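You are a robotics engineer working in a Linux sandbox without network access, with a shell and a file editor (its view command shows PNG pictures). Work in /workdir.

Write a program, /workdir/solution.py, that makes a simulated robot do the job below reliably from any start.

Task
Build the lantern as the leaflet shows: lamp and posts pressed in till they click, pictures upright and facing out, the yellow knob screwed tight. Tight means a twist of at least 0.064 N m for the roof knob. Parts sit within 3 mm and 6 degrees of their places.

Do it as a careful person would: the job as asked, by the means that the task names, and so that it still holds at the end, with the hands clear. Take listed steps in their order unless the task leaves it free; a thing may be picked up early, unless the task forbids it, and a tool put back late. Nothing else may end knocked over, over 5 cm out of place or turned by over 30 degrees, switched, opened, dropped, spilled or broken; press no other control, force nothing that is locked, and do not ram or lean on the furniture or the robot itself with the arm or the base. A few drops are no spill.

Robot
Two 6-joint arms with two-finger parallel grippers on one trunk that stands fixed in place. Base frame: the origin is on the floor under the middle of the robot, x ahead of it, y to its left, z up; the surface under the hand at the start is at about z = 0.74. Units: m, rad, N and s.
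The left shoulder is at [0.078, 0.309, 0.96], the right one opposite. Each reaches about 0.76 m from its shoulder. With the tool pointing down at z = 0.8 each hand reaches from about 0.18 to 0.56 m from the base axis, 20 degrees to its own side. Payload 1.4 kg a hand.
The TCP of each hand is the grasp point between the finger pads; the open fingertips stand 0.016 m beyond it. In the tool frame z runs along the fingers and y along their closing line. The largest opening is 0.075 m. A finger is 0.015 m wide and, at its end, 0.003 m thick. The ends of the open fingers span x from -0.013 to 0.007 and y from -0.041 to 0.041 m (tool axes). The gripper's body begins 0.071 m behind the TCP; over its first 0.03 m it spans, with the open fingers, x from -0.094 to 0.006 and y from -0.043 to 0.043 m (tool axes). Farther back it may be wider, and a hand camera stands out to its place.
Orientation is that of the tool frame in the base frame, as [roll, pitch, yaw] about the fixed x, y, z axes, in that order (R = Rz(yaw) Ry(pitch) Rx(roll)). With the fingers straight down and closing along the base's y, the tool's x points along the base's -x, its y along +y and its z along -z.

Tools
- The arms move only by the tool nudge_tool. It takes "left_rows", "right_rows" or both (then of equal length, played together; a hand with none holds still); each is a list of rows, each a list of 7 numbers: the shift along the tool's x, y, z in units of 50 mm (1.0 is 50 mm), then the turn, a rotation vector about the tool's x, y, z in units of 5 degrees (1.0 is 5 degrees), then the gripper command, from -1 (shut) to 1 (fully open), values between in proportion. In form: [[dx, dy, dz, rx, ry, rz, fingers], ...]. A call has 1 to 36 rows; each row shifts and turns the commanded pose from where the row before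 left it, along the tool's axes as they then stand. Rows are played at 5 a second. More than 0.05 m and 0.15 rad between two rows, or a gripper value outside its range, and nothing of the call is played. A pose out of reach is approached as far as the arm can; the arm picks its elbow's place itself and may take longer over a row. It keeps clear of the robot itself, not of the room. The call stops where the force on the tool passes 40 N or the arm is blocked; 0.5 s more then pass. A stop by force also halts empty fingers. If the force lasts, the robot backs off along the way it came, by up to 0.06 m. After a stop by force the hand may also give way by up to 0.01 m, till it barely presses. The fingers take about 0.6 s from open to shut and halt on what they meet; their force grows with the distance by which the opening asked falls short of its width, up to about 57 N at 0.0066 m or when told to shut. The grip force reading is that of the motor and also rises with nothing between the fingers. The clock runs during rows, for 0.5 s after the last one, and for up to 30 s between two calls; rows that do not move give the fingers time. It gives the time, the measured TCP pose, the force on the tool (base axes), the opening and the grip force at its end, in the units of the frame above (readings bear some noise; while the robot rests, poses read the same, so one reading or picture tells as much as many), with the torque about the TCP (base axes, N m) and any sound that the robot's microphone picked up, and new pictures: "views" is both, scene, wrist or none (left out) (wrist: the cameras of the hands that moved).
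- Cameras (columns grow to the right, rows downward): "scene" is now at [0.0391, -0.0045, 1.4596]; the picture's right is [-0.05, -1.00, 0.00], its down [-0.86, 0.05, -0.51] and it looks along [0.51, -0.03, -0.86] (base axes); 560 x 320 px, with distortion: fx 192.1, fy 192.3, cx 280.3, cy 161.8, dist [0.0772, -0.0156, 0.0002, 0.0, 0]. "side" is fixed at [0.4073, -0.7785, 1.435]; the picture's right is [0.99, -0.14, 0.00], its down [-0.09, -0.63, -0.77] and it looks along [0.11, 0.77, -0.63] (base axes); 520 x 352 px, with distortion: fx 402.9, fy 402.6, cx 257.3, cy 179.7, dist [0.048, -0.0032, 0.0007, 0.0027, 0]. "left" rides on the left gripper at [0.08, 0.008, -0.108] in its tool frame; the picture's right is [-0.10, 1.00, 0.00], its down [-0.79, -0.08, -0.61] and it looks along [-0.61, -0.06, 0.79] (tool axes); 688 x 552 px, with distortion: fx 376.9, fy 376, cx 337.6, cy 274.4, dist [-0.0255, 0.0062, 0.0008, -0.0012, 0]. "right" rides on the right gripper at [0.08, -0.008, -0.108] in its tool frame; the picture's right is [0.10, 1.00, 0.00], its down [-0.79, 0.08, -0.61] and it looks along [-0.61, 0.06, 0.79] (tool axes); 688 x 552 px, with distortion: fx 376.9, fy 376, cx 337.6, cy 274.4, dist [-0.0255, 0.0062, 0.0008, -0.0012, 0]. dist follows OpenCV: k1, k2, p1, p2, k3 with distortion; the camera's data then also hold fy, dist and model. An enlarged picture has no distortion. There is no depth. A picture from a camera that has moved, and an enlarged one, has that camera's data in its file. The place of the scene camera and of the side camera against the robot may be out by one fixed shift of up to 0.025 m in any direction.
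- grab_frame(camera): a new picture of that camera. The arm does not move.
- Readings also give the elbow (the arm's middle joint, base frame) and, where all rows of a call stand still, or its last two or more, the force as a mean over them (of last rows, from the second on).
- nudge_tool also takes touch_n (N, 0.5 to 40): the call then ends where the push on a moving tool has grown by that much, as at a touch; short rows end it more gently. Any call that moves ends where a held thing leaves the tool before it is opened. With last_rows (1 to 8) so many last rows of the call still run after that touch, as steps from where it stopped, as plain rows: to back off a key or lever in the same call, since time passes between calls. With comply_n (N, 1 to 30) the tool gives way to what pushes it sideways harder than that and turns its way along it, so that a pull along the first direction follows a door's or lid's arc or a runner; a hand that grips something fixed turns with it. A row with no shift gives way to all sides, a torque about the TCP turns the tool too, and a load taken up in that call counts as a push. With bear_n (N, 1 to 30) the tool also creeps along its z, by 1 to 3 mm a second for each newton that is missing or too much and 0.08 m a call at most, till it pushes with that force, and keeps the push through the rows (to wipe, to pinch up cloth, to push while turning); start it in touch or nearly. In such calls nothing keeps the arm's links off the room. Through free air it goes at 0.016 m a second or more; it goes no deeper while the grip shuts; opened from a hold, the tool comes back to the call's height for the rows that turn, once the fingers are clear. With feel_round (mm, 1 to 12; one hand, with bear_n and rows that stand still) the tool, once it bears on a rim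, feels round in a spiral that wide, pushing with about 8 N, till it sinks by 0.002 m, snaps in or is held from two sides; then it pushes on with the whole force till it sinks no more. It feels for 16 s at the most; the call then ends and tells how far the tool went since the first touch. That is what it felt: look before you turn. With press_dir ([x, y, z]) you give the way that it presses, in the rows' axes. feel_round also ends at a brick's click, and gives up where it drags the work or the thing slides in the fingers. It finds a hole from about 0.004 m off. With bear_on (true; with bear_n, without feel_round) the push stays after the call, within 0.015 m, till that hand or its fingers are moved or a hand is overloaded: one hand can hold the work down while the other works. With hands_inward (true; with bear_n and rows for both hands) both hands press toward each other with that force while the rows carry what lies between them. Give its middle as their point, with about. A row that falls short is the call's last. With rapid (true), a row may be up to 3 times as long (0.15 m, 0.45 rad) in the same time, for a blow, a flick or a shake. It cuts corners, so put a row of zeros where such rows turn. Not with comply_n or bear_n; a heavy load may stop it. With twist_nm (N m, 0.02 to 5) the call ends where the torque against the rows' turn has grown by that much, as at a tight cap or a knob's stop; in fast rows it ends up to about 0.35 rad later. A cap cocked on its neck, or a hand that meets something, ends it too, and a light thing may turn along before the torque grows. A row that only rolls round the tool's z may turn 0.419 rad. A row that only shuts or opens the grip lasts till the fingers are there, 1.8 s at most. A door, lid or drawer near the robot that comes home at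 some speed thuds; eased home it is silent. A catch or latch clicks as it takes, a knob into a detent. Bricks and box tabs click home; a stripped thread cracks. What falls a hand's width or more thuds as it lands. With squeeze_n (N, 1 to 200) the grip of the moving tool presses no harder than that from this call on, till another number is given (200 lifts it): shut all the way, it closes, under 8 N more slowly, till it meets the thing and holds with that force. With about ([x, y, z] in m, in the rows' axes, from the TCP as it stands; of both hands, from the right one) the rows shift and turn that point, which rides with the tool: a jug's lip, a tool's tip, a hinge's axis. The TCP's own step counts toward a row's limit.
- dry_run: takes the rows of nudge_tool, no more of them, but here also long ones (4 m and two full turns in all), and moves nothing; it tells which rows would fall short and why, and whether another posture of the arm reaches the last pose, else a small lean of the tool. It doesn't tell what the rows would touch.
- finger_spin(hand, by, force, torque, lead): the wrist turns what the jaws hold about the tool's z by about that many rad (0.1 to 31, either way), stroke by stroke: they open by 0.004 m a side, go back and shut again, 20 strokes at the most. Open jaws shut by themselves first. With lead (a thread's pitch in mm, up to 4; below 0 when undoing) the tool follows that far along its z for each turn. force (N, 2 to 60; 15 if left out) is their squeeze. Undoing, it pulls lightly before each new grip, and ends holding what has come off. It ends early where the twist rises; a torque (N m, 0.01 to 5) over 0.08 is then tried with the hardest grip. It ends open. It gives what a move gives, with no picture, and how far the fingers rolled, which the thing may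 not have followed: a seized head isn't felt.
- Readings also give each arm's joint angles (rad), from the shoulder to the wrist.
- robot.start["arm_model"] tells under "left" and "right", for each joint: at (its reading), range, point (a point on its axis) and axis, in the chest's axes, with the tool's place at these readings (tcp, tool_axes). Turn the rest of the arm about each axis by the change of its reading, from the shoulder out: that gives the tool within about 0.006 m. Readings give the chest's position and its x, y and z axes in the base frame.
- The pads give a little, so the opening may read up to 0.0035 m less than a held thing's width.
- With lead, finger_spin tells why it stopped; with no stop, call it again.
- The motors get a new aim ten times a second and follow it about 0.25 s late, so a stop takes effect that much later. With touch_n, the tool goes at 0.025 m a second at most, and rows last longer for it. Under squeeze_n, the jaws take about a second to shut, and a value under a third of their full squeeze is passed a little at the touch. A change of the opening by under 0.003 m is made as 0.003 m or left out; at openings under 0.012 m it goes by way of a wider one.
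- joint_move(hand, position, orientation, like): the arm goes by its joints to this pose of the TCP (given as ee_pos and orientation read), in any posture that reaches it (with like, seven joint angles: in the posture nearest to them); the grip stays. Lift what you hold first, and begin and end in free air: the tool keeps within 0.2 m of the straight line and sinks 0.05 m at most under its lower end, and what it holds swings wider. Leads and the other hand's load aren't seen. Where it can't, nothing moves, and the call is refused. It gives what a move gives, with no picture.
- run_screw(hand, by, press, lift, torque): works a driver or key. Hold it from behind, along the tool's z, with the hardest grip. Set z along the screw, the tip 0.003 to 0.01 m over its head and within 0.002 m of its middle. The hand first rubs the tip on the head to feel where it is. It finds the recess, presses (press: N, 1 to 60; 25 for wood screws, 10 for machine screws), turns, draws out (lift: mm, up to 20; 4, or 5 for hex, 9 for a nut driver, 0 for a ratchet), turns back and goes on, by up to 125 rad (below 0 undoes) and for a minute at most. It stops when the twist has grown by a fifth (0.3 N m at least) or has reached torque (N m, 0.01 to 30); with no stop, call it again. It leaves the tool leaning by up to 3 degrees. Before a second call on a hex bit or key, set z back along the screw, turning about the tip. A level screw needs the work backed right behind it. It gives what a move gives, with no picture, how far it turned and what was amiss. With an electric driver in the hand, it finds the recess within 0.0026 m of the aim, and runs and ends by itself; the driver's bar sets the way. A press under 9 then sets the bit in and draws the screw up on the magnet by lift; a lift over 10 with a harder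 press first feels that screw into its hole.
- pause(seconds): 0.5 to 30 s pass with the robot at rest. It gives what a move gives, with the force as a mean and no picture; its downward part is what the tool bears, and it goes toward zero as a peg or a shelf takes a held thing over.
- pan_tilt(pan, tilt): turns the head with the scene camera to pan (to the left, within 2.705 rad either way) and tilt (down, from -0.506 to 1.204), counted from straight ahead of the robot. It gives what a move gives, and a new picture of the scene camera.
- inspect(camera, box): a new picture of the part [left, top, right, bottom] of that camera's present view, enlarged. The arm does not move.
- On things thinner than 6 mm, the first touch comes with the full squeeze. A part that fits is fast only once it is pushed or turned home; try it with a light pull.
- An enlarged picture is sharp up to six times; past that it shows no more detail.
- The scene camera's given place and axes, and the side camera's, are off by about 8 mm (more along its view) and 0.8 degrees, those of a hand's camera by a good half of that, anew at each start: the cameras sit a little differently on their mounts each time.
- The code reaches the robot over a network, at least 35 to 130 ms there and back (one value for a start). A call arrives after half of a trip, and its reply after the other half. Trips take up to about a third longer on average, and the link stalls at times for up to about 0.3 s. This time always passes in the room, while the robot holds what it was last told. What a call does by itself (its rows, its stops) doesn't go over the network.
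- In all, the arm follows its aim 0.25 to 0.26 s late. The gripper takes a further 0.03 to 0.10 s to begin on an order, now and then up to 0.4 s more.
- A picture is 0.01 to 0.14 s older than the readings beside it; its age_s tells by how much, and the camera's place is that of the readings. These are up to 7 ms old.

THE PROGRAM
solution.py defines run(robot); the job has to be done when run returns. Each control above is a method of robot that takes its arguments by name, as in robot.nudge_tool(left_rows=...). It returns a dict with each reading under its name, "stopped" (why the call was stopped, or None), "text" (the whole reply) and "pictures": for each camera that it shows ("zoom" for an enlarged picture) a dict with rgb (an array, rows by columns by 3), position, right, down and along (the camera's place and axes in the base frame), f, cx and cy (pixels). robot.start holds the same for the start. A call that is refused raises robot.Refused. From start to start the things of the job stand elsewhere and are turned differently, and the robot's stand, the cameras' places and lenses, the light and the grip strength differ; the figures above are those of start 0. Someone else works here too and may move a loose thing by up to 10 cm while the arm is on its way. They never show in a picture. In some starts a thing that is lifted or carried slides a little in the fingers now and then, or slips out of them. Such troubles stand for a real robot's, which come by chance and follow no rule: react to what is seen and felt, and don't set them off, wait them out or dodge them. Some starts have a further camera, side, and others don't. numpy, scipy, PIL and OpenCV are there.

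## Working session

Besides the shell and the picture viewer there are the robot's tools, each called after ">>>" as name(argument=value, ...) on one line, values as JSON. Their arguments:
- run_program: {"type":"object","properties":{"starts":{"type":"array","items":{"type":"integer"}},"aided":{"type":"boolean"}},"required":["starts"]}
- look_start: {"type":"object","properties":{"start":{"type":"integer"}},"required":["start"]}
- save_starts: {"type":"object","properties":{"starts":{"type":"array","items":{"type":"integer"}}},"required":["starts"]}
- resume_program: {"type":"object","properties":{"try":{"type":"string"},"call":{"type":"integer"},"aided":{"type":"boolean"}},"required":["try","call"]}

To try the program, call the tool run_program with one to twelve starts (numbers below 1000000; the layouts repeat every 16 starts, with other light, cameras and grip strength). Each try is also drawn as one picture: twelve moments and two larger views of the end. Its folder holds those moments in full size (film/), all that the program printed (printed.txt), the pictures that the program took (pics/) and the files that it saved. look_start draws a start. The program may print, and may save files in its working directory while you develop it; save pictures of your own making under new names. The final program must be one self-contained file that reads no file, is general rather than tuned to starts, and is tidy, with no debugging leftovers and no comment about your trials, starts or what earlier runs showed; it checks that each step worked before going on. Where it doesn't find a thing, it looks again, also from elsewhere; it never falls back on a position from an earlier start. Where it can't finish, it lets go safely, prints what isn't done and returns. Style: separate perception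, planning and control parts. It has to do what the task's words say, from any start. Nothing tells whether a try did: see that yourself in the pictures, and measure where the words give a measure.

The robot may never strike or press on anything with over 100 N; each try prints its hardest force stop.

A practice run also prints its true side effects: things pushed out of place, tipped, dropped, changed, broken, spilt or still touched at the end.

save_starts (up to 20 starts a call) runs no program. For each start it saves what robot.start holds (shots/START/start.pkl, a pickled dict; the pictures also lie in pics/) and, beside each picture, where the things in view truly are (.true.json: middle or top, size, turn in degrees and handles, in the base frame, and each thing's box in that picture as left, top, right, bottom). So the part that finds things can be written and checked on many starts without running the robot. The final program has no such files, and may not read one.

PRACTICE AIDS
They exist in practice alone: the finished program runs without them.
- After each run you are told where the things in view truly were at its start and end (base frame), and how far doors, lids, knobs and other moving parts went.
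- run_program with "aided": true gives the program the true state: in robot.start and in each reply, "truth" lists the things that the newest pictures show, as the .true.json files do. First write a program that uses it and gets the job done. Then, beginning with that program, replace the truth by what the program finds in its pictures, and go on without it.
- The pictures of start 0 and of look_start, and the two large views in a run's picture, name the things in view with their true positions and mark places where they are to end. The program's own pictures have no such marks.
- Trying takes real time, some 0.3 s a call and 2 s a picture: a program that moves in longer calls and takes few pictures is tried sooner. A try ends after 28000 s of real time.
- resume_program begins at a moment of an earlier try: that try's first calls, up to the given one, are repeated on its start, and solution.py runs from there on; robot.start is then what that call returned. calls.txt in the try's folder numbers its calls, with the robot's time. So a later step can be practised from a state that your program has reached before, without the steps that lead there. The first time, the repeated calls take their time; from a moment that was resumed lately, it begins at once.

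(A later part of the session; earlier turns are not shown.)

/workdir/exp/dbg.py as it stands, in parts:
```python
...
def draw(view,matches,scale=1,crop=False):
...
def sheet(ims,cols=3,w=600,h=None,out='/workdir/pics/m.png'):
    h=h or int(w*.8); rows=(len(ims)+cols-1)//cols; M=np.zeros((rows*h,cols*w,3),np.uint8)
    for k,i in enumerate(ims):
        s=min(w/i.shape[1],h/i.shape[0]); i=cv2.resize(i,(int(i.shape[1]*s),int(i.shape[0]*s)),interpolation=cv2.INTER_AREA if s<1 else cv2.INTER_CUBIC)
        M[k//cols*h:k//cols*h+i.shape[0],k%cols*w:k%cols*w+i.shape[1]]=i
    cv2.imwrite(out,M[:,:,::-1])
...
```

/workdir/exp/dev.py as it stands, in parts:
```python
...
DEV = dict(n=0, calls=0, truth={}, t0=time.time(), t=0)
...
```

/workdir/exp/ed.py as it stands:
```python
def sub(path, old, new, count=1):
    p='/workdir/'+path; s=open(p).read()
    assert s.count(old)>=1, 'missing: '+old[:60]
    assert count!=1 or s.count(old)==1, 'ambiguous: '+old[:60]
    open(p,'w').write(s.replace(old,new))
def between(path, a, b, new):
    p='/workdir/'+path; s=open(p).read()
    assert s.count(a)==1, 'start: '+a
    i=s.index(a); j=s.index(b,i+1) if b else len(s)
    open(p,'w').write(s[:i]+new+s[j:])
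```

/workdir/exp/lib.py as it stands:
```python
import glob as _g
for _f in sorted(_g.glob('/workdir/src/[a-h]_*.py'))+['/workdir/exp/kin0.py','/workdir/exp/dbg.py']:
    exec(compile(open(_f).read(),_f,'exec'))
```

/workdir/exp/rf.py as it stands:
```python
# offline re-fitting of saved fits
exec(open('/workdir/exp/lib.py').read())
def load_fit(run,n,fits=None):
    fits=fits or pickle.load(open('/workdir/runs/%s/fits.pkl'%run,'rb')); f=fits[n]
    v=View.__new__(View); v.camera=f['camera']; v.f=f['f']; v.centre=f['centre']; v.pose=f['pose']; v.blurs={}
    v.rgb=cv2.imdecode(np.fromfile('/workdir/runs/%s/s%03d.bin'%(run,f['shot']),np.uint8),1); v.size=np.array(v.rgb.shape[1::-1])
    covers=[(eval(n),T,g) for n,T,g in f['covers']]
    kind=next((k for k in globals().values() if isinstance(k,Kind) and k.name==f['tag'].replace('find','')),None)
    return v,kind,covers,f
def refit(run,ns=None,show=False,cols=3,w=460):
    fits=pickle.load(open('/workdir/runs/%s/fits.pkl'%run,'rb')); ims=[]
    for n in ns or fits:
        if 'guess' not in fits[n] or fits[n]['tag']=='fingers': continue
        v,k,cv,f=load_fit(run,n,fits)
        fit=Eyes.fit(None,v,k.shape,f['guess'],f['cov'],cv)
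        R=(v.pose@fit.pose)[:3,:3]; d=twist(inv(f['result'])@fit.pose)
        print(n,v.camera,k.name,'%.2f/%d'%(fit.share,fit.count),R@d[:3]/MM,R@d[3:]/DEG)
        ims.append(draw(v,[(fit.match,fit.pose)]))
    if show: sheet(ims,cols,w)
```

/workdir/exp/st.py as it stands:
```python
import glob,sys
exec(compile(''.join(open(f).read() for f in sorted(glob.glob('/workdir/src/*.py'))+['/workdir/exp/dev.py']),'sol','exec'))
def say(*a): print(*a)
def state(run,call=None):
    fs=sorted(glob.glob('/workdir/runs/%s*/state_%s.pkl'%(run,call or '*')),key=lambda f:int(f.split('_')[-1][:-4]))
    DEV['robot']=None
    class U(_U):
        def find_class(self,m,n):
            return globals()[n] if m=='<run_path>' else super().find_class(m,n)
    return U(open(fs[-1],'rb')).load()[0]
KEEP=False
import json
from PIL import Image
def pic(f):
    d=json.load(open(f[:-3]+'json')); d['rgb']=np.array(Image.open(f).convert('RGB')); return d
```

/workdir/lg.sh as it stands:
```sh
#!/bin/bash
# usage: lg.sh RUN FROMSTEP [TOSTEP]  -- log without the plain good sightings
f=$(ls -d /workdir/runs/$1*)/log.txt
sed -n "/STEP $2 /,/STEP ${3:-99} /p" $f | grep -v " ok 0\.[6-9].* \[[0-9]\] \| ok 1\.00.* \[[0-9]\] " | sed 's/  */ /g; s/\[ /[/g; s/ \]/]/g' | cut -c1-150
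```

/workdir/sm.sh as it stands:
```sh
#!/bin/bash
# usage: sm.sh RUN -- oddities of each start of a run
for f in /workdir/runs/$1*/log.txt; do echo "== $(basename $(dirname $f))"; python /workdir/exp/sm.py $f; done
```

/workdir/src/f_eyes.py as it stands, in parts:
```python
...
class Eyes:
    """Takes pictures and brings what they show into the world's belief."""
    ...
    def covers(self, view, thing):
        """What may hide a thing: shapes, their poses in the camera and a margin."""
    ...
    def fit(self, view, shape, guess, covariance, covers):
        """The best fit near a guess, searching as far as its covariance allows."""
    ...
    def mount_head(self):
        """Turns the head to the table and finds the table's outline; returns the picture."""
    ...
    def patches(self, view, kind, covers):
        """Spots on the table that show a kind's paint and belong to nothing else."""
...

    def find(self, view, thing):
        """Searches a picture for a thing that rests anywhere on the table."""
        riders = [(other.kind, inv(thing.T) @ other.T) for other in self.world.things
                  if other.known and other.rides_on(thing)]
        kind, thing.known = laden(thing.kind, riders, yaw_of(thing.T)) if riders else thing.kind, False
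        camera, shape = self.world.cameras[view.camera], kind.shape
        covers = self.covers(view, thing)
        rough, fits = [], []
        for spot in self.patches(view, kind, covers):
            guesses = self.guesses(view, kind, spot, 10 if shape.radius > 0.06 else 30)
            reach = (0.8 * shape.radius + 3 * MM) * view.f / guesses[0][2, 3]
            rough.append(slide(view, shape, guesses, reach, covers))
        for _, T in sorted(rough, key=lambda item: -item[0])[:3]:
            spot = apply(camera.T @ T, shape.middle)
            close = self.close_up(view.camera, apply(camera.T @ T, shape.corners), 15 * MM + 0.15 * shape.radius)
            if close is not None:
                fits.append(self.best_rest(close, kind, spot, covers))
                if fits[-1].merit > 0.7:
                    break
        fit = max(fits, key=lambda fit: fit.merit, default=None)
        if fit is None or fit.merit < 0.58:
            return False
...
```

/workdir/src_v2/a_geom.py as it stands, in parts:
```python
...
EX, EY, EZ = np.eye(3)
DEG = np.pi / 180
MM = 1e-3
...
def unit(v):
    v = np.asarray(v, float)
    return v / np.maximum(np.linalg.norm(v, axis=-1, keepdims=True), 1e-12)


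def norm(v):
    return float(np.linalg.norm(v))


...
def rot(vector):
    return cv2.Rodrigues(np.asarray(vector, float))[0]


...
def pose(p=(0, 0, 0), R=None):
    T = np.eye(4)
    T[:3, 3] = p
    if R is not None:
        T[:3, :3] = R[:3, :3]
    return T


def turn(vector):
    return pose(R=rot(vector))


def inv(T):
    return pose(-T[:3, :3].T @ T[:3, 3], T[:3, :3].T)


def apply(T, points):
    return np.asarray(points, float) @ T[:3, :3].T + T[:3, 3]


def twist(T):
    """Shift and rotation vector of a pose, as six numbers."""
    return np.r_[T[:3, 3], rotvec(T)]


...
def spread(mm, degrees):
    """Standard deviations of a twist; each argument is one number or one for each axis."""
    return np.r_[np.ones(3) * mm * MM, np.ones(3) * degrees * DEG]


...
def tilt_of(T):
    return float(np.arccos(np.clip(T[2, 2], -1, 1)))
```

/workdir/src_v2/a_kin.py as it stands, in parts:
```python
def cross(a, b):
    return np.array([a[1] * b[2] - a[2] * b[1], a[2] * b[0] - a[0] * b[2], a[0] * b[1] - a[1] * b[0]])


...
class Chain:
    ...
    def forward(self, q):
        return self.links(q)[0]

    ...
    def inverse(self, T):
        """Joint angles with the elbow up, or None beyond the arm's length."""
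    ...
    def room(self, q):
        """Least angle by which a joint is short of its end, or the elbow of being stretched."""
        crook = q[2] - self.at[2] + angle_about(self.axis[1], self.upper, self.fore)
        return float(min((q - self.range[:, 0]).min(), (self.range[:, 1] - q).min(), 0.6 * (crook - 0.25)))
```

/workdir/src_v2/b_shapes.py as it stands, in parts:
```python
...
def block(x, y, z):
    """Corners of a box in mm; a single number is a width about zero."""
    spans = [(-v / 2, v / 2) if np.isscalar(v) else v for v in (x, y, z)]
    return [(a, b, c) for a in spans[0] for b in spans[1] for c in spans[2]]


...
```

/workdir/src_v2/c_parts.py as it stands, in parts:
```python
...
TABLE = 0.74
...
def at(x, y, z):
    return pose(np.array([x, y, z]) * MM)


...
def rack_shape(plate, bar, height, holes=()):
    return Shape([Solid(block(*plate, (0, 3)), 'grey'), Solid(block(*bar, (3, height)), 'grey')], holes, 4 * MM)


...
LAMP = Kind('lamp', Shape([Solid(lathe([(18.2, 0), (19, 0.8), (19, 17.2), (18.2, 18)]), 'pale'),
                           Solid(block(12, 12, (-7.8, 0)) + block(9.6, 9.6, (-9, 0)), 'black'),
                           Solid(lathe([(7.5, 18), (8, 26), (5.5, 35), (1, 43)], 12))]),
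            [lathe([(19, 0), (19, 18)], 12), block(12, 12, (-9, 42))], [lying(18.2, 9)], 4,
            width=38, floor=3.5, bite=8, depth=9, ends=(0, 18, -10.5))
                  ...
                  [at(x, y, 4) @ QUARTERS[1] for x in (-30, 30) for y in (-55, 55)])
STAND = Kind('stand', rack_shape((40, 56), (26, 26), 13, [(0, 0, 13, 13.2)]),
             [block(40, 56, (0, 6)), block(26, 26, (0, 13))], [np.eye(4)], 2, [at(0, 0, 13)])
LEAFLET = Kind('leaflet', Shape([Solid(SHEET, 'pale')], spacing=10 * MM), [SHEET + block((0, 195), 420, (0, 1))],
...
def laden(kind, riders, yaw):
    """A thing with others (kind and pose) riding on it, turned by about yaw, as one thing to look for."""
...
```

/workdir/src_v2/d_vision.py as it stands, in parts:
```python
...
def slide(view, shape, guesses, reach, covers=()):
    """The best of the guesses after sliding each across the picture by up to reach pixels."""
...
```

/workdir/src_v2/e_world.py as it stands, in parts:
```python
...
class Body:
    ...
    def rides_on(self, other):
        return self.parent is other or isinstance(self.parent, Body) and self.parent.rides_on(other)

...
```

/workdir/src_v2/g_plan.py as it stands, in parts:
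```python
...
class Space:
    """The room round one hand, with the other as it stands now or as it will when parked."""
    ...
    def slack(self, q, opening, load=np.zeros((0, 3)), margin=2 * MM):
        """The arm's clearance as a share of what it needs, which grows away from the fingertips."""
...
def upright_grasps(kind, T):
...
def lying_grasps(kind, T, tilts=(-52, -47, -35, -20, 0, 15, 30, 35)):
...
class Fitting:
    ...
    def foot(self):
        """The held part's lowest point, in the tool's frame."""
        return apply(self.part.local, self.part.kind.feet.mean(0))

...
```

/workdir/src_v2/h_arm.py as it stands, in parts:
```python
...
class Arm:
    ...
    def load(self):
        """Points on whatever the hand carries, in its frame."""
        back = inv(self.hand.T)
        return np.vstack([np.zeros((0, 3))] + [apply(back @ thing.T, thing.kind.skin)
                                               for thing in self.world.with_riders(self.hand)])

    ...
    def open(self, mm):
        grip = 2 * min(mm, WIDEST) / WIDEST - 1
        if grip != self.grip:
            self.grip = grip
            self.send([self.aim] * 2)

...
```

View /workdir/pics/m.png

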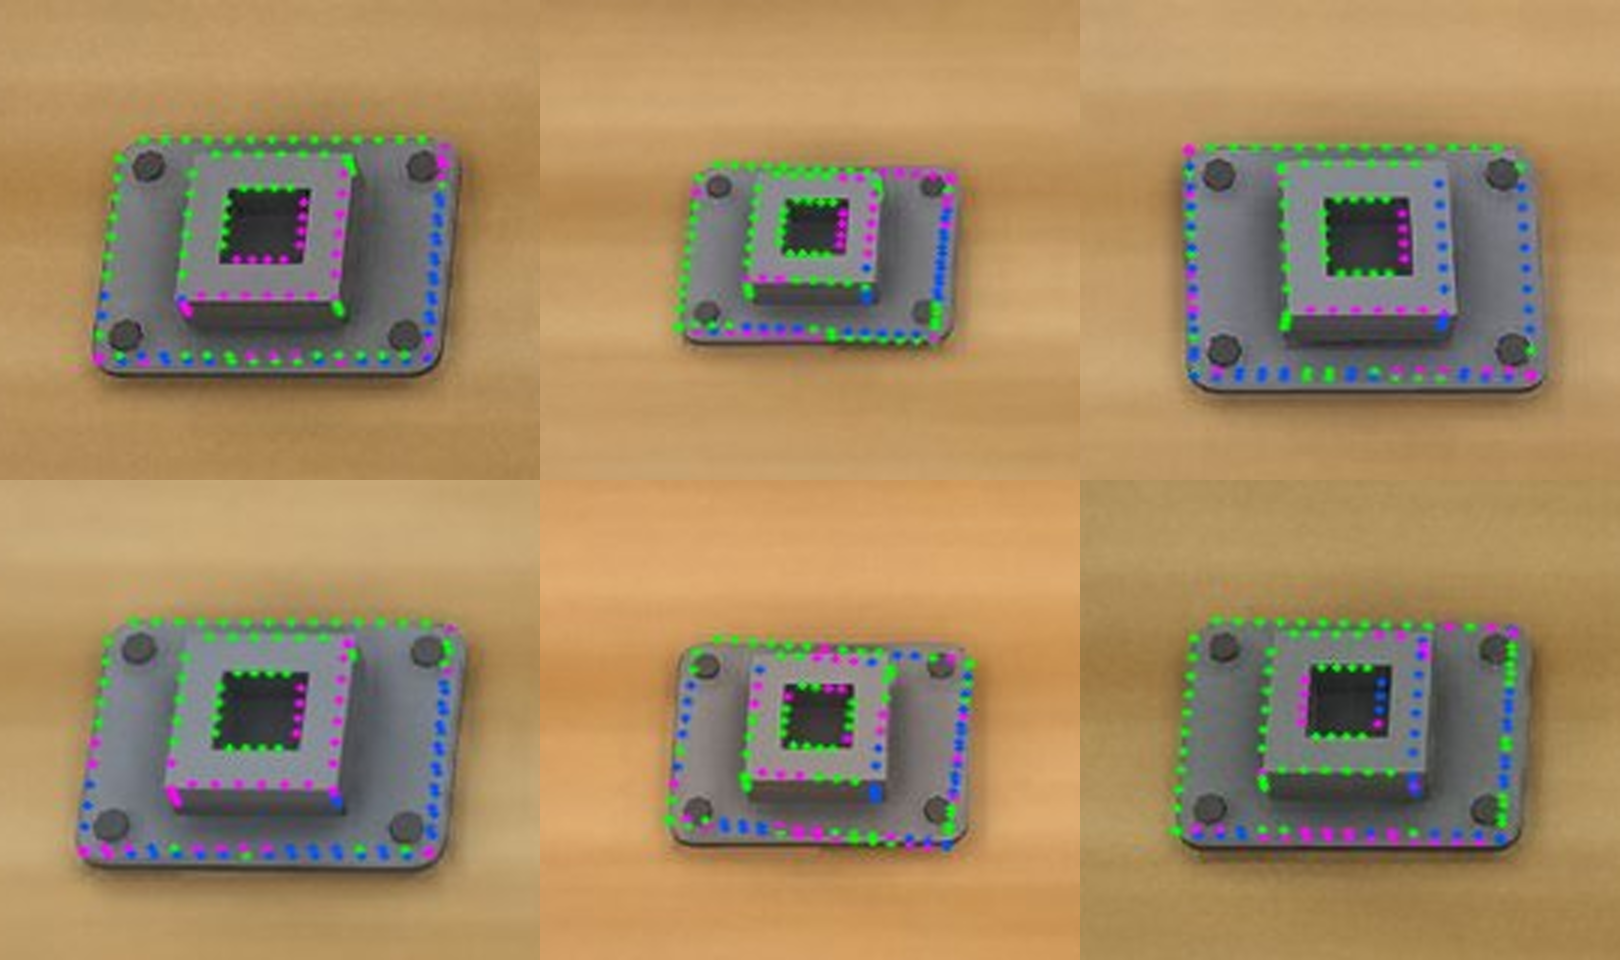

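```bash
cd /workdir && python - <<'E'
exec(open('/workdir/exp/ed.py').read())
sub('src/c_parts.py','''rack_shape((40, 56), (26, 26), 13, [(0, 0, 13, 13.2)]),
             [block(40, 56, (0, 6)), block(26, 26, (0, 13))], [np.eye(4)], 2, [at(0, 0, 13)])''','''rack_shape((44, 60), (28, 28), 13, [(0, 0, 13, 14)]),
             [block(44, 60, (0, 6)), block(28, 28, (0, 14))], [np.eye(4)], 2)''')
sub('src/f_eyes.py','''    def find(self, view, thing):''','''    def candidates(self, view, kind, covers):
        """Rough poses in the camera at which a kind's outline shows, the likeliest first."""
        rough = []
        for spot in self.patches(view, kind, covers):
            guesses = self.guesses(view, kind, spot, 10 if kind.shape.radius > 0.06 else 30)
            reach = (0.8 * kind.shape.radius + 3 * MM) * view.f / guesses[0][2, 3]
            rough.append(slide(view, kind.shape, guesses, reach, covers))
        return [T for _, T in sorted(rough, key=lambda item: -item[0])]

    def find(self, view, thing):''')
between('src/f_eyes.py','''        rough, fits = [], []''','''            spot = apply(camera.T @ T, shape.middle)''','''        fits = []
        for T in self.candidates(view, kind, covers)[:3]:
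''')
E
cat > exp/sv.py <<'E'
# offline test of the rough search on saved pictures
exec(open('/workdir/exp/st.py').read())
import sys,os,time
from multiprocessing import Pool
def say(*a): pass
class Fake:
    def __init__(s,f): s.p=pic(f)
    def pan_tilt(s,**k): return dict(pictures=dict(scene=s.p))
def one(r):
    run=os.path.basename(r); f=sorted(glob.glob(r+'/pics/*scene.png'))[1]
    b=state(run+'/../'+run,min(int(x.split('_')[-1][:-4]) for x in glob.glob(r+'/state*'))) if 0 else None
    n=min(int(x.split('_')[-1][:-4]) for x in glob.glob(r+'/state*'))
    class U(_U):
        def find_class(self,m,n): return globals()[n] if m=='<run_path>' else super().find_class(m,n)
    DEV['robot']=None; b=U(open(r+'/state_%d.pkl'%n,'rb')).load()[0]
    w,e=b.world,b.eyes; e.robot=Fake(f); v=e.mount_head(); out=[]; t0=time.time()
    things=(w.leaflet,w.roof,w.base,w.post_rack,w.panel_rack,w.stand,w.lamp,w.knob); was=[t.known for t in things]
    for t in things: t.known=False
    for th,k in zip(things,was):
        riders=[(o.kind,inv(th.T)@o.T) for o in w.things if o.known and o.rides_on(th)]
        kind=laden(th.kind,riders,0) if riders else th.kind
        C=e.candidates(v,kind,e.covers(v,th)); cam=w.cameras['scene'].T
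        P=[apply(cam@T,th.kind.shape.middle) for T in C]; d=[norm((p-th.middle)[:2])/MM for p in P]
        i=next((i for i,x in enumerate(d) if x<25),None)
        out.append('%s %s'%(th.kind.name[:4],('#%d/%d %2.0f'%(i,len(C),d[i]) if i is not None else 'MISS/%d'%len(C)) if k else '?%s'%((P[0][:2]/MM).astype(int) if P else '')))
        th.known=k
    return run[4:]+' '+' | '.join(out)+' %.0fs'%(time.time()-t0)
if __name__=='__main__':
    for l in Pool(2).imap(one,sorted(glob.glob('/workdir/runs/'+sys.argv[1]))): print(l)
E
time python exp/sv.py '03[67]_*'
```

```text
start1 leaf MISS/3 | roof #0/1  2 | base #0/3  2 | post #0/1  4 | pane #0/6  1 | stan ?[398 162] | lamp #0/6  1 | knob #0/1 15 2s
start2 leaf #0/4 23 | roof #0/1  6 | base #0/3  2 | post #0/1  2 | pane #0/6  3 | stan ?[386 153] | lamp #0/6  2 | knob #0/1  4 2s
start3 leaf #0/4 12 | roof #0/1  6 | base #0/3  1 | post #0/1  2 | pane #0/4  5 | stan ?[366  54] | lamp #0/3  4 | knob #0/1  8 2s
start4 leaf MISS/4 | roof #0/1  5 | base #0/3  1 | post #0/1  2 | pane #0/6  3 | stan ?[372 107] | lamp #0/6  3 | knob #0/1  2 2s
start10 leaf MISS/3 | roof #0/1  3 | base #0/3  2 | post #0/1  4 | pane #0/6  3 | stan ?[413  89] | lamp #0/5  4 | knob #0/2  2 2s
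start11 leaf #0/4 24 | roof #0/1  6 | base #0/3  1 | post #0/1  4 | pane #0/6  2 | stan ?[378 -65] | lamp #0/6  5 | knob #0/1  4 2s
start12 leaf MISS/3 | roof #0/1  3 | base #0/3  2 | post #0/1  3 | pane ?[ 486 -434] | stan #2/6  2 | lamp #0/6 19 | knob #0/1  3 2s
start13 leaf MISS/4 | roof #0/1  5 | base #0/3  3 | post #0/1  2 | pane #0/6  3 | stan ?[368  41] | lamp #0/6  3 | knob #0/1  6 2s
start14 leaf MISS/6 | roof #0/1  3 | base #0/3  3 | post #0/1  1 | pane #0/5  2 | stan ?[372 211] | lamp #0/6  5 | knob #0/1  0 2s
start17 leaf #0/4 25 | roof #0/1  2 | base #0/3  2 | post #0/1  5 | pane #0/6  3 | stan ?[386 149] | lamp #0/6  3 | knob ? 2s
start19 leaf #0/4 22 | roof #0/1  6 | base #0/3  2 | post #0/1  3 | pane #0/6  4 | stan ?[378  62] | lamp #0/6  3 | knob #0/1  6 2s
start5 leaf MISS/4 | roof #0/1  6 | base #0/3  1 | post #0/1  3 | pane #0/5  3 | stan ?[366 153] | lamp #0/6  2 | knob #0/1 14 2s
start6 leaf #0/3 23 | roof #0/1  5 | base #0/3  3 | post #0/1  5 | pane #0/6  4 | stan ?[423 114] | lamp #0/6  2 | knob #0/1  2 2s
start7 leaf #0/3 24 | roof #0/1  3 | base #0/3  1 | post #0/1  2 | pane #0/4  2 | stan ?[375 161] | lamp #0/6  4 | knob #0/1  1 2s
start8 leaf MISS/4 | roof #0/1  4 | base #0/3  2 | post #0/1  3 | pane #0/6  2 | stan ?[372 126] | lamp #0/6  3 | knob #0/1  2 2s
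start9 leaf ?[713  73] | roof #0/4  5 | base ?[311  56] | post ?[486 236] | pane #0/6  2 | stan ?[374 165] | lamp ?[584 399] | knob ?[577 324] 2s
real	0m16.797s
user	0m32.183s
sys	0m0.438s
```

```bash
cd /workdir && time python exp/bench.py '03[67]_*' panel,lamp,knob,base,post,roof wb; time python exp/bench.py '03[67]_*' base,post,roof
```

```text
panel 253 mean 0.937 <.55: 8 <.7: 14 su>20: 5 su>45: 5 ['64:176', '710:223', '717:130', '75:113', '75:140', '75:141', '77:174', '77:175']
lamp 339 mean 0.929 <.55: 3 <.7: 18 su>20: 1 su>45: 0 ['76:32', '76:34', '76:35']
knob 346 mean 0.870 <.55: 5 <.7: 13 su>20: 1 su>45: 1 ['711:298', '711:299', '711:342', '711:345', '711:348']
base 710 mean 0.939 <.55: 2 <.7: 14 su>20: 7 su>45: 0 ['711:74', '711:75']
post 630 mean 0.961 <.55: 3 <.7: 8 su>20: 10 su>45: 0 ['61:110', '63:126', '713:231']
roof 386 mean 0.962 <.55: 6 <.7: 10 su>20: 2 su>45: 2 ['711:341', '711:344', '711:347', '717:59', '717:60', '78:14']
base 709 mean 0.938 <.55: 2 <.7: 13 su>20: 3 su>45: 0 ['711:74', '711:75']
post 631 mean 0.961 <.55: 3 <.7: 5 su>20: 9 su>45: 0 ['61:110', '63:126', '713:231']
roof 386 mean 0.962 <.55: 6 <.7: 8 su>20: 3 su>45: 2 ['711:341', '711:344', '711:347', '717:59', '717:60', '78:14']
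real	1m59.526s
user	3m44.778s
sys	0m3.115s

real	1m17.676s
user	2m25.057s
sys	0m1.776s
```

```bash
cd /workdir && python - <<'E'
exec(open('/workdir/exp/rf.py').read())
ims=[]
for run,n in [('036_start4',176),('037_start10',223),('037_start17',130),('037_start5',113),('037_start5',140),('037_start7',174),('037_start11',298),('037_start11',341),('037_start11',342)]:
    v,k,cv,f=load_fit(run,n); fit=Eyes.fit(None,v,k.shape,f['guess'],f['cov'],cv)
    print(run,n,fit.share,fit.count,np.sqrt(np.diag(f['cov']))/spread(1,1),twist(inv(f['guess'])@fit.pose)/spread(1,1))
    ims.append(draw(v,[(fit.match,fit.pose)],crop=True))
sheet(ims,3,520)
E
for a in 036_start4:176 037_start10:223 037_start17:130 037_start5:113 037_start5:140 037_start7:174; do grep -A1 "v${a#*:} " runs/${a%:*}/log.txt | cut -c1-120; done
```

```text
036_start4 176 1.0 82 [1.68 2.81 0.77 2.03 1.12 2.03] [ 0.15 -0.19 -0.05 -0.08 -0.06  0.  ]
037_start10 223 0.5344827586206896 64 [1.33 1.55 0.82 1.04 1.03 1.03] [-0.63 -3.02  0.73 -0.37 -0.87  3.55]
037_start17 130 0.5217391304347826 75 [1.95 2.24 1.36 1.07 1.06 1.04] [-0.01  0.93 -0.02  0.2   0.14 -0.57]
037_start5 113 0.5641025641025641 113 [1.18 1.23 0.9  0.24 0.47 0.22] [-0.4  -0.81  0.9   0.01  0.1  -1.26]
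037_start5 140 0.4742268041237113 53 [1.7  2.9  0.63 2.02 1.08 2.03] [-0.47  3.26 -0.03  4.51  0.43 -5.24]
037_start7 174 0.31958762886597936 48 [1.67 2.84 0.65 2.03 1.09 2.03] [ 0.13 -2.44 -0.29 -2.17  0.96 -2.51]
037_start11 298 0.4942528735632184 76 [0.68 0.26 0.17 0.51 0.64 5.29] [-0.39  0.04 -0.04  0.13  0.11 -0.09]
037_start11 341 0.06428571428571428 13 [1.33 1.04 0.5  0.18 0.21 1.04] [-1.78 -0.39  0.05  0.51  0.13  0.5 ]
037_start11 342 0.16666666666666666 34 [0.99 1.15 1.12 0.36 0.35 1.08] [ 0.   -3.4   1.11  0.56 -0.12 -0.03]
[364]     v176 right panel ok 1.00/82 [0] [ 0.2  0.2 -0. ] [ 0.1 -0.1  0. ]
[364]   hold w 2.5 [ 0.1  0.1  0.  -0.1  0.1  0. ] [True]
[433]     v223 right panel NOT SEEN 0.48/67 [] [ 3.3 -0.5  0.9] [ 0.6 -1.   3.6]
[434]     v224 right panel ok 0.97/181 [2] [ 5.  -0.3  3.8] [-0.5 -0.1  0. ]
[312]     v130 right panel NOT SEEN 0.53/76 [] [-0.9 -0.  -0. ] [-0.1  0.2 -0.6]
[313]     v131 right panel NOT SEEN 0.40/76 [] [ 0.4 -4.5  1.5] [-2.7 -0.1 -2.3]
[274]     v113 right panel NOT SEEN 0.54/110 [] [ 0.5 -0.5  0.4] [-0.1  0.  -0.8]
[276]   closed 2.2 
[309]     v140 right panel NOT SEEN 0.48/52 [] [-3.3 -0.1  0.2] [-0.4  4.5 -5.2]
[310]     v141 right panel NOT SEEN 0.50/61 [] [-2.9 -3.5  4.5] [-7.2  3.8 -4.7]
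[358]     v174 right panel NOT SEEN 0.31/49 [] [ 2.5 -0.  -0.2] [-1.  -2.2 -2.5]
[359]     v175 right panel NOT SEEN 0.43/52 [] [3.6 3.3 4.4] [ 7.1 -4.2 -4.5]
```

View /workdir/pics/m.png

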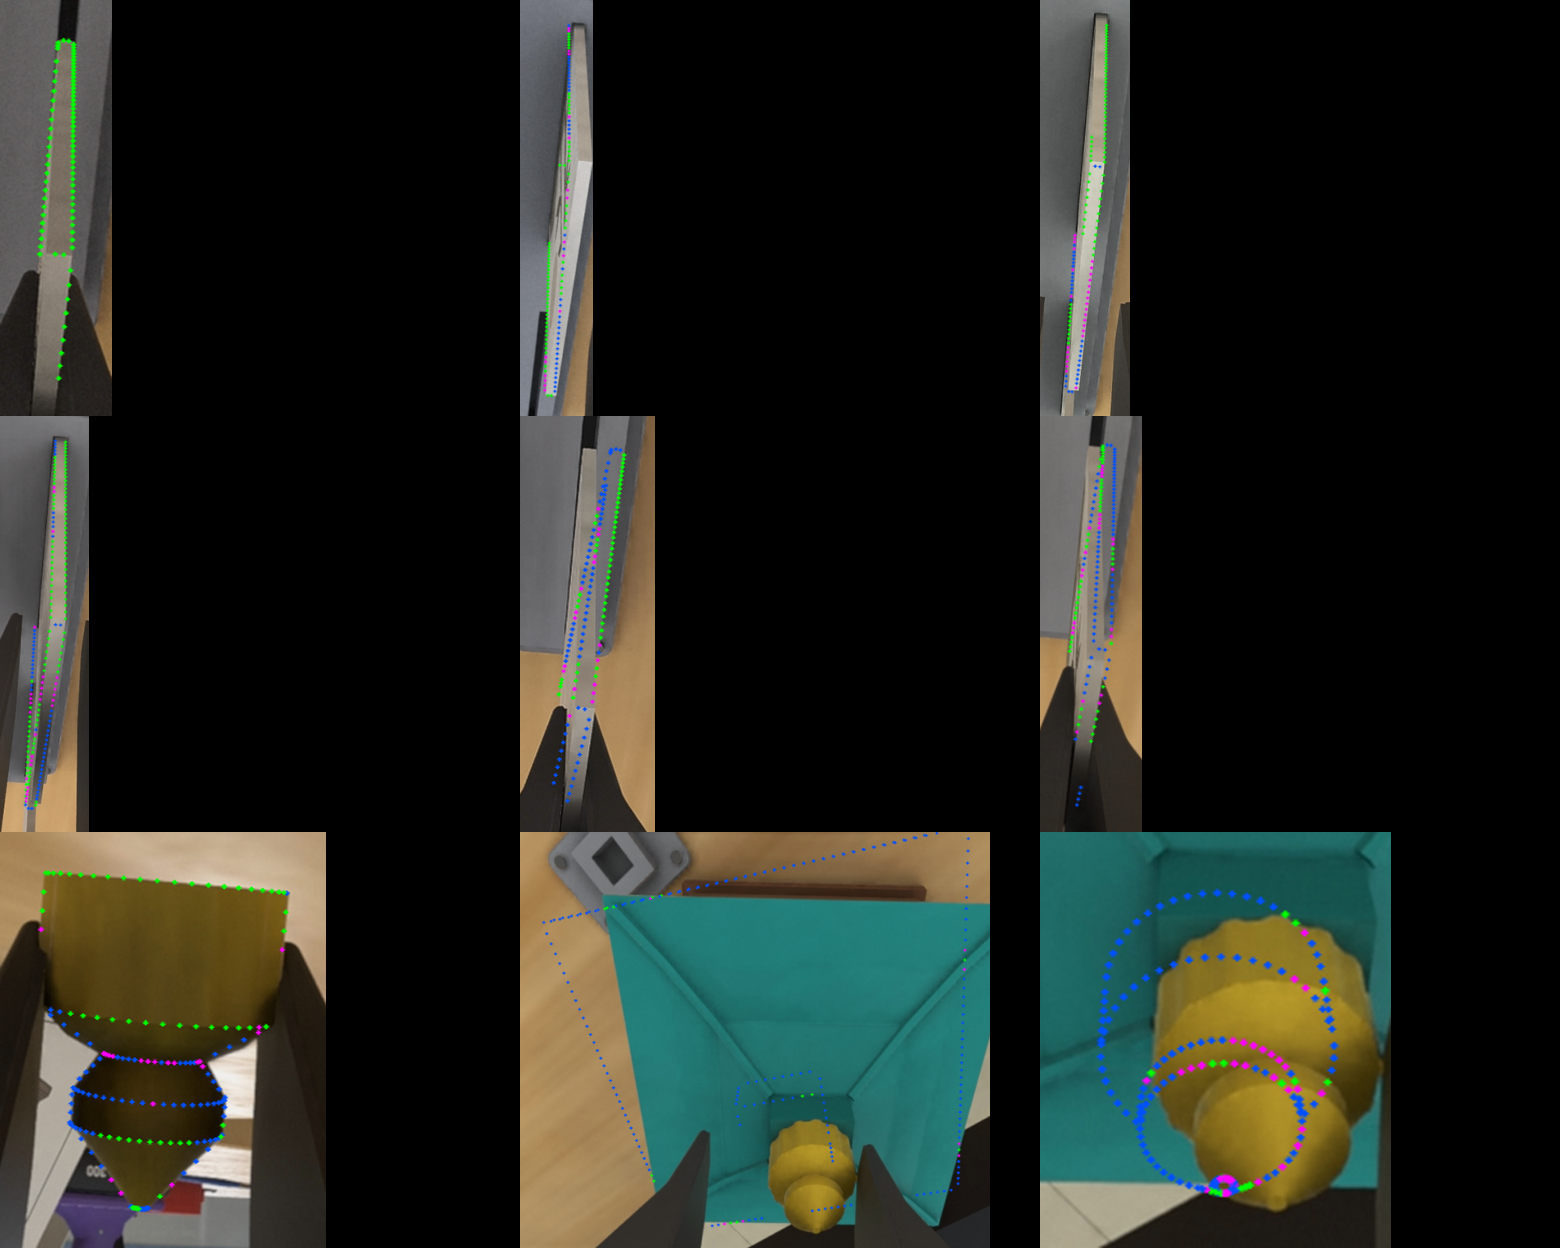

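```bash
cd /workdir && ./lg.sh 037_start11 14 | tail -52 | cut -c1-110; for r in 036_start2 036_start4 037_start10 037_start13 037_start17 037_start19 037_start5 037_start7; do echo -n "$r: "; sed -n '/stroke/,$p' runs/$r/log.txt | grep "wring\|stopped\|closed" | sed 's/.*wring \(.*\) moved \(.*\) mrad/\1:\2/; s/.*stopped in row \([0-9]*\).*/STOP\1/; s/.*closed \([0-9.]*\) .* \([0-9.]*\) *\]/h\2/' | grep -v SETBACK | tr '\n' ' '; echo; done
```

```text
[657] settle [0.8] [-1.1 0.2 1.3] [0.1 -0.1 0.5]
[658] closed 25.0 [-0.1 -0.1 57.4]
[665] settle [0.5 0.6] [-0.3 0.5 -0.2] [-0.1 0. 0.4]
[666] closed 24.6 [-0.1 -0.1 56.7]
[673] settle [0.4 0.5] [-0.1 -0.5 0.3] [0.2 -0. 0.1]
[674] closed 24.4 [-0.1 -0. 56.]
[680] settle [1.1] [-1.4 0. 0.5] [0.1 0.1 0.3]
[681] closed 24.8 [-0.1 -0.1 55.5]
[682] >> nudge_tool ['stopped in row 29 (right hand): the torque grew by the amount asked; the commanded pose 
[683] SETBACK the right arm was stopped: stopped in row 29 (right hand): the torque grew by th
[684] closed 23.8 [-0.1 -0.1 55.5]
[685] wring 0.05 moved 23 mrad
[686] wring 0.09 moved 17 mrad
[687] wring 0.11 moved 16 mrad
[688] wring 0.09 moved 18 mrad
[689] wring 0.08 moved 19 mrad
[690] wring 0.13 moved 13 mrad
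[691] wring 0.04 moved 23 mrad
[692] wring 0.03 moved 24 mrad
[693] wring -0.03 moved 32 mrad
[694] wring 0.13 moved 14 mrad
[695] wring 0.14 moved 12 mrad
[696] wring 0.10 moved 16 mrad
[700] v341 right roof NOT SEEN 0.06/9 [] [-1. -1.1 -0.3] [-0.4 -0. 0.4]
[700] v342 right knob NOT SEEN 0.10/44 [] [-2.9 -2.5 0.8] [0.5 -0.7 -0.]
[703] settle [0.8 1.2] [0.5 -1.1 -1.3] [-0.4 -0.1 -0.4]
[704] closed 25.4 [-7.2 6.6 54.7]
[705] >> nudge_tool ['stopped in row 6 (right hand): the torque grew by the amount asked; the commanded pose i
[706] SETBACK the right arm was stopped: stopped in row 6 (right hand): the torque grew by the
[710] v344 right roof NOT SEEN 0.05/10 [] [-0.1 -1.5 0.5] [0.2 0.4 -0.]
[710] v345 right knob NOT SEEN 0.24/48 [] [-1.8 -4.8 -1.6] [0.7 -0.1 -0.]
[713] settle [1.6 0.3] [0.2 -0. -0.3] [-0.3 -0.5 -0.4]
[714] closed 25.2 [-7.1 6.6 54.8]
[715] >> nudge_tool ['stopped in row 6 (right hand): the torque grew by the amount asked; the commanded pose i
[716] SETBACK the right arm was stopped: stopped in row 6 (right hand): the torque grew by the
[720] v347 right roof NOT SEEN 0.07/12 [] [-0.4 -0.5 0.2] [0.1 0. 0.3]
[720] v348 right knob NOT SEEN 0.16/57 [] [-1.6 -3.8 -1.1] [0.6 -0.1 -0.]
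[722] settle [0.4] [-0.9 0.8 1.1] [-0.1 -0.3 0.5]
[723] closed 25.2 [-6.9 6.3 54.5]
[724] >> nudge_tool ['stopped in row 6 (right hand): the torque grew by the amount asked; the commanded pose i
[725] SETBACK the right arm was stopped: stopped in row 6 (right hand): the torque grew by the
[729] v350 right roof ok 0.90/135 [83, 32] [-10.4 -1.3 -0.6] [-0.2 1. -11.2]
[730] settle [0.4] [-1.3 0.6 -0.] [-0.3 -0. 0.4]
[731] closed 25.2 [-0.1 -0. 54.8]
[732] >> nudge_tool ['stopped in row 6 (right hand): the torque grew by the amount asked; the commanded pose i
[733] SETBACK the right arm was stopped: stopped in row 6 (right hand): the torque grew by the
[734] closed 24.1 [-0.1 -0. 54.8]
[735] wring 0.14 moved 12 mrad
[736] wring 0.19 moved 6 mrad
[737] wring 0.24 moved 1 mrad
[738] wring 0.25 moved 0 mrad
[742] ALL DONE
036_start2: h h61.4 h60.9 h60.3 h59.6 h h58.2 h57.7 h h56.3 h55.8 h55.1 STOP26 STOP26 h55.1 0.10:17 0.20:5 0.13:14 h54.7 STOP3 STOP3 h54.7 0.09:17 0.13:13 0.14:12 h54.5 STOP6 STOP6 h54.5 0.13:13 0.23:3 0.25:0 
036_start4: h h61.5 h60.9 h60.2 h59.7 h h58.4 h57.7 h57.1 h56.6 h55.9 h55.3 STOP33 STOP33 h55.3 0.19:7 0.19:7 0.25:0 
037_start10: h62.1 h61.5 h60.8 h60.2 h59.5 h58.9 h58.3 h57.7 h57.1 h56.4 h55.8 h55.2 STOP30 STOP30 h55.2 0.09:18 0.13:13 0.10:16 0.14:12 0.17:9 0.16:10 0.15:11 0.19:7 0.16:10 0.17:9 0.14:12 0.09:18 h54.6 STOP3 STOP3 h54.6 0.09:19 0.19:6 0.25:0 0.25:0 
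037_start13: h62.1 h61.5 h60.8 h60.2 h59.6 h h58.3 h57.7 h57.1 h56.5 h55.8 h55.2 STOP31 STOP31 h55.2 0.12:14 0.20:5 0.15:11 0.18:8 0.23:2 0.25:0 
037_start17: h61.9 h61.4 h60.8 h60.2 h59.5 h h58.3 h57.7 h57.1 h56.4 h55.8 h55.2 STOP34 STOP34 h55.2 0.15:11 0.21:5 0.24:2 0.24:0 
037_start19: h62.2 h61.8 h61.2 h60.6 h59.9 h59.2 h58.6 h57.9 h57.2 h56.7 h h55.3 STOP30 STOP30 h55.3 0.14:12 0.20:5 0.18:7 0.22:3 
037_start5: h62.1 h61.4 h60.8 h60.3 h59.6 h h58.4 h57.7 h h56.4 h55.7 h55.1 STOP29 STOP29 h55.1 0.14:12 0.15:11 0.23:3 0.13:13 0.17:8 0.19:7 0.19:7 0.17:9 0.13:14 0.18:8 0.21:4 0.19:7 
037_start7: h62.2 h61.7 h h60.4 h59.7 h59.1 h58.5 h57.9 h57.2 h56.7 h h55.4 h54.8 STOP3 STOP3 h54.8 0.14:12 0.17:8 0.18:8 0.20:6 
```

```bash
cd /workdir && grep -n -B6 -A8 "meet the robot" runs/037_start7/log.txt | cut -c1-200; grep -h "stopped\|REFUSED" runs/03[67]*/log.txt | grep -v "torque\|SETBACK" | cut -c1-220; ./sm.sh 037 | grep -v "NOT SEEN\|does not go in" | cut -c1-130 | head -70
```

```text
186-[235]     v101 left post ok 0.91/210 [0] [-0.1 -0.2 -0.3] [ 0.1 -0.1 -0.2]
187-[235]     v102 left base ok 1.00/71 [0] [-0.7 -0.4 -0. ] [ 0.1  0.  -0.1]
188-[235]   watch [-0.1 -0.2  4.  -0.2  0.3 -0.6] aside 0.3
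189-[236]       push 6 [-0.7 -0.  -3.3]
190-[237]       push 12 [-1.1  0.5 -1.5]
191-[238]       push 17 [-0.8  0.4 -0.8]
192:[239]     >> nudge_tool ["left hand out of reach, approached as far as the arm can: row 3 (row 3: the arm would meet the robot's body; short by 0.004 m and 0.017 rad)", 'heard: snap']
193-[240]   SETBACK the left arm was stopped: out of reach
194-[246]     v103 left base ok 1.00/70 [1] [-0.8 -1.3 -0. ] [ 0.  -0.  -0.1]
195-[246]     v104 left post ok 1.00/254 [1] [ 0.  -0.2 -1.6] [ 0.3 -0.3 -0.4]
196-[246]   left True True [-0.   0.1 -0.3 -0.   0.4 -0.4]
197-[246] STEP 8 post 4 real 432s
198-[247]     v105 scene base ok 1.00/82 [2] [ 0.5  0.8 -0. ] [0.1 0.1 0.1]
199-[247]   PLAN post from [470.6 297.6 798. ] left w16 c=0.9 tilt -20 yaw 0 -> [ 288.6 -149.9  765.9]  0.2s
200-[250]     v106 left post ok 0.98/258 [0] [-0.3  0.5 -0.2] [ 0.1  0.3 -0.1]
[146]     >> nudge_tool ['stopped in row 8 (right hand): the held thing left the tool; the commanded pose is now the measured one']
== 037_start10
s3 [75] watch [0.7 -0.5 7.9 0.1 -0.7 0.3] aside 0.8
s3 [84] watch [0.7 -0.4 7.7 0.7 -1.1 -0.2] aside 0.9
s3 [103] watch [0.9 -0.3 7.5 0.6 -0.3 -0.3] aside 1.0
s3 [117] watch [-0.3 -1. 8.5 0.6 -0.6 -1.3] aside 1.1
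s3 [132] watch [1.1 -0.3 6.4 0.5 -0.4 -0.4] aside 1.2
s14 [700] v324 right roof ok 1.00/166 [58, 10] [-4.3 3.2 0.] [-0.1 -0.1 -4.6]
odd 8 wring 0.09 0.13 0.10 0.14 0.17 0.16 0.15 0.19 0.16 0.17 0.14 0.09 0.09 0.19 0.25 0.25 DONE
== 037_start11
s4 [146] >> nudge_tool ['stopped in row 8 (right hand): the held thing left the tool; the commanded pose is now the measured one']
s4 [147] SETBACK the right arm was stopped: stopped in row 8 (right hand): the held thing left th
s4 [166] >> nudge_tool ['heard: pop']
s4 [170] SETBACK the lamp came out of the base
s4 [216] >> nudge_tool ['heard: pop']
s10 [387] v174 right panel ok 0.99/136 [66, 1] [-1.4 0.2 -0.6] [-0.2 -0.5 -0.5]
s11 [423] v216 right panel ok 0.99/138 [80, 1] [1.5 -0.1 -0.7] [0.3 0.6 -0.5]
s11 [442] left True False [0.3 0.1 2. 0.1 1.3 0.]
s11 [442] SETBACK the panel is not all the way down
odd 18 wring 0.05 0.09 0.11 0.09 0.08 0.13 0.04 0.03 -0.03 0.13 0.14 0.10 0.14 0.19 0.24 0.25 DONE
== 037_start12
s2 [42] SEARCH panel rack
s2 [86] SETBACK the panel rack is nowhere to be seen
s2 [94] SEARCH panel rack
s2 [139] SETBACK the panel rack is nowhere to be seen
s2 [147] SEARCH panel rack
s2 [192] SETBACK the panel rack is nowhere to be seen
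s2 [200] SEARCH panel rack
s2 [245] SETBACK the panel rack is nowhere to be seen
s2 [253] SEARCH panel rack
s2 [298] SETBACK the panel rack is nowhere to be seen
s2 [306] SEARCH panel rack
s2 [351] SETBACK the panel rack is nowhere to be seen
s2 [351] GAVE UP finding the parts
odd 13 wring  FAILED
== 037_start13
s3 [91] watch [0.6 0.6 8.6 0. 0.3 -0.1] aside 0.6
s3 [103] watch [0.5 -0.5 8.4 -1. 0.1 -0.2] aside 0.7
s3 [117] watch [0.4 0.3 8.2 -0.1 -0.4 0.2] aside 0.4
s12 [410] watch [0.5 -1.5 91.7 -0. -0.2 -0.9] aside 2.1
odd 5 wring 0.12 0.20 0.15 0.18 0.23 0.25 DONE
== 037_start14
s3 [53] hold w 39.5 [-0.6 0.2 -0. 0.6 0.2 -10.4] [True]
s3 [85] SETBACK out of the left arm's reach
s3 [90] SETBACK out of the left arm's reach
s3 [95] SETBACK out of the left arm's reach
s3 [100] SETBACK out of the left arm's reach
s3 [105] SETBACK out of the left arm's reach
s3 [110] SETBACK out of the left arm's reach
s3 [110] GAVE UP the lamp
odd 9 wring  FAILED
== 037_start17
s2 [36] SEARCH knob
s4 [132] SETBACK the roof is not where it was
s9 [313] SETBACK the panel is not where it was
s9 [335] v137 right panel ok 0.99/104 [123, 2] [-1. -1.4 -0.8] [1. -0.6 -0.2]
s9 [352] left True False [0.5 -0. 0.9 0.1 2.1 -0.3]
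s12 [429] v215 right panel ok 0.95/104 [73, 4] [-1.8 1.2 -1.] [-0.7 -1.2 -0.1]
s12 [429] hold w 2.1 [3.8 -0.4 1.4 -0.2 -1.2 0.1] [True, True, True, True]
s12 [451] left True False [-0. -0.1 4.8 0.1 -0.3 0.2]
s12 [451] SETBACK the panel is not all the way down
s14 [593] hold w 23.9 [1.7 -0. -0.2 -0.1 -4. -0.] [True, True]
odd 14 wring 0.15 0.21 0.24 0.24 DONE
== 037_start19
odd 2 wring 0.14 0.20 0.18 0.22 DONE
== 037_start5
s3 [87] push 26 [-0.1 -0.7 -0.9]
s3 [93] SETBACK the lamp has not clicked
s7 [217] watch [1.7 0.5 12.2 0.5 -0.1 -0.1] aside 1.8
odd 7 wring 0.14 0.15 0.23 0.13 0.17 0.19 0.19 0.17 0.13 0.18 0.21 0.19 DONE
== 037_start6
```

```bash
cd /workdir && cat > exp/t_show.py <<'E'
exec(open('/workdir/exp/st.py').read())
b=state('037_start6',36); w=b.world; eye=w.cameras['scene'].T[:3,3]
hand=w.hands['left']; print(hand.chain.range.T)
T=pose([.35,.3,TABLE])@LAMP.rests[0]
gs=[(inv(g.tool)@T) for g in lying_grasps(LAMP,T,(-47,35)) if g.width==38]+[inv(g.tool) for g in list(upright_grasps(LAMP,np.eye(4)))[4:5]]
space=Space(w,hand,[w.lamp])
for L in gs:
    if tilt_of(L)<90*DEG: continue
    res=[]
    for x,y,z,off in product((0.25,0.32,0.4),(0.2,0.6,1),(1.0,1.12),(10,30)):
        spot=np.array([x,y*hand.chain.foot[1],z]); ray=unit(spot-eye)
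        R=rot(unit(cross(EZ,ray))*(np.arccos(ray[2])-off*DEG))
        qs=[hand.inverse(pose(spot,R)@turn(EZ*r*DEG)@inv(L)) for r in range(0,360,20)]
        qs=[q for q in qs if space.room(q)>.15 and space.slack(q,38,margin=.02)>1]
        if qs: q=max(qs,key=space.room); res.append((space.room(q),x,y,z,off,len(qs),q))
    print('tilt',tilt_of(L)/DEG,len(res))
    for r in sorted(res,key=lambda r:-r[0])[:7]: print('  %.2f'%r[0],*r[1:])
E
python exp/t_show.py
```

```text
[[-2.6 -1.5  0.  -1.5  0.  -2.1]
 [ 3.   2.1  3.1  1.5  3.1  2.1]]
tilt 125.00000000000001 0
tilt 137.0 0
tilt 180.0 0
```

```bash
cd /workdir && cat >> exp/t_show.py <<'E'
rng=np.random.default_rng(0); Q=rng.uniform(hand.chain.range[:,0]+.15,hand.chain.range[:,1]-.15,(30000,6)); Q[:,0]=rng.uniform(-1,1,len(Q))
Ts=np.array([hand.chain.forward(q) for q in Q])
for L in gs:
    if tilt_of(L)<90*DEG: continue
    P=Ts@L; p=P[:,:3,3]; ang=np.arccos((unit(p-eye)*P[:,:3,2]).sum(1))/DEG
    ok=(p[:,0]>.2)&(p[:,2]>.9)&(p[:,2]<1.25)&(abs(p[:,1])<.5)
    print(tilt_of(L)/DEG,ok.sum(),[(ok&(ang<a)).sum() for a in (30,40,50,60)])
    for i in np.flatnonzero(ok)[np.argsort(ang[ok])[:40:8]]: print('  ',round(ang[i]),p[i]*100,Q[i],Ts[i,:3,2],space.slack(Q[i],38,margin=.02))
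E
python exp/t_show.py | tail -18
```

```text
125.00000000000001 4953 [np.int64(1), np.int64(20), np.int64(86), np.int64(203)]
   28 [ 20.3   8.8 118.4] [ 0.1 -0.6  2.3  0.5  0.2  1.8] [ 0.  -1.  -0.1] 1.875
   36 [26.3 12.9 97.2] [-0.   0.4  2.1  1.3  0.5  0.7] [-0.3 -0.9 -0.4] 1.875
   39 [37.2 26.7 94.1] [-0.5  0.5  2.   1.   0.4  0.7] [ 0.3 -0.9 -0.3] 1.875
   41 [ 51.9  24.6 116.8] [-0.3  0.3  1.6 -0.2  0.2  1.7] [ 0.5 -0.9 -0. ] 1.875
   43 [27.4 14.9 95. ] [-0.2  0.2  2.6  0.6  0.2  1.4] [ 0.1 -1.  -0.2] 1.216290984308492
137.0 4923 [np.int64(3), np.int64(20), np.int64(88), np.int64(278)]
   25 [ 24.6   3.7 119.5] [ 0.4 -0.4  2.4 -1.3  0.2  0.1] [-0.2 -1.   0.1] 1.875
   36 [ 22.3   0.1 111.8] [ 0.6 -0.5  2.7 -1.   0.6 -0.1] [-0.  -1.   0.2] 0.2432920294440713
   38 [ 22.1  19.  123.8] [-0.2 -1.3  2.4  0.2  0.6 -0.5] [ 0.7 -0.7  0.2] 1.2888566312059258
   43 [ 37.   12.7 115.1] [ 0.  -0.3  2.6 -1.3  0.5  0.1] [ 0.4 -0.9  0.3] 0.9174312948315583
   44 [ 74.2  15.8 111.5] [ 0.1  1.5  0.4 -1.4  1.  -0.4] [ 0.4 -0.6  0.7] 0.20627797801474673
180.0 4895 [np.int64(0), np.int64(0), np.int64(0), np.int64(0)]
   68 [ 24.9   3.5 119.1] [ 0.4 -0.4  2.4 -1.3  0.2  0.1] [-0.2 -1.   0.1] 1.875
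   73 [ 30.    4.4 118.3] [ 0.4 -0.4  2.6 -1.2  0.5 -0.5] [ 0.1 -1.   0.3] 1.0762207939480974
   76 [ 23.5   6.3 121.7] [ 0.4 -0.8  2.6 -0.8  0.9  1.2] [ 0.4 -0.9  0.4] 1.2997705303190166
   78 [ 25.8  11.1 107.5] [-0.  -0.4  2.9 -1.2  0.3  1.4] [ 0.3 -1.   0.1] -0.19828787489963462
   79 [ 23.    1.8 109.9] [ 0.5 -0.5  2.8 -1.1  0.6  0.8] [ 0.1 -1.   0.2] 0.16492505183726516
```

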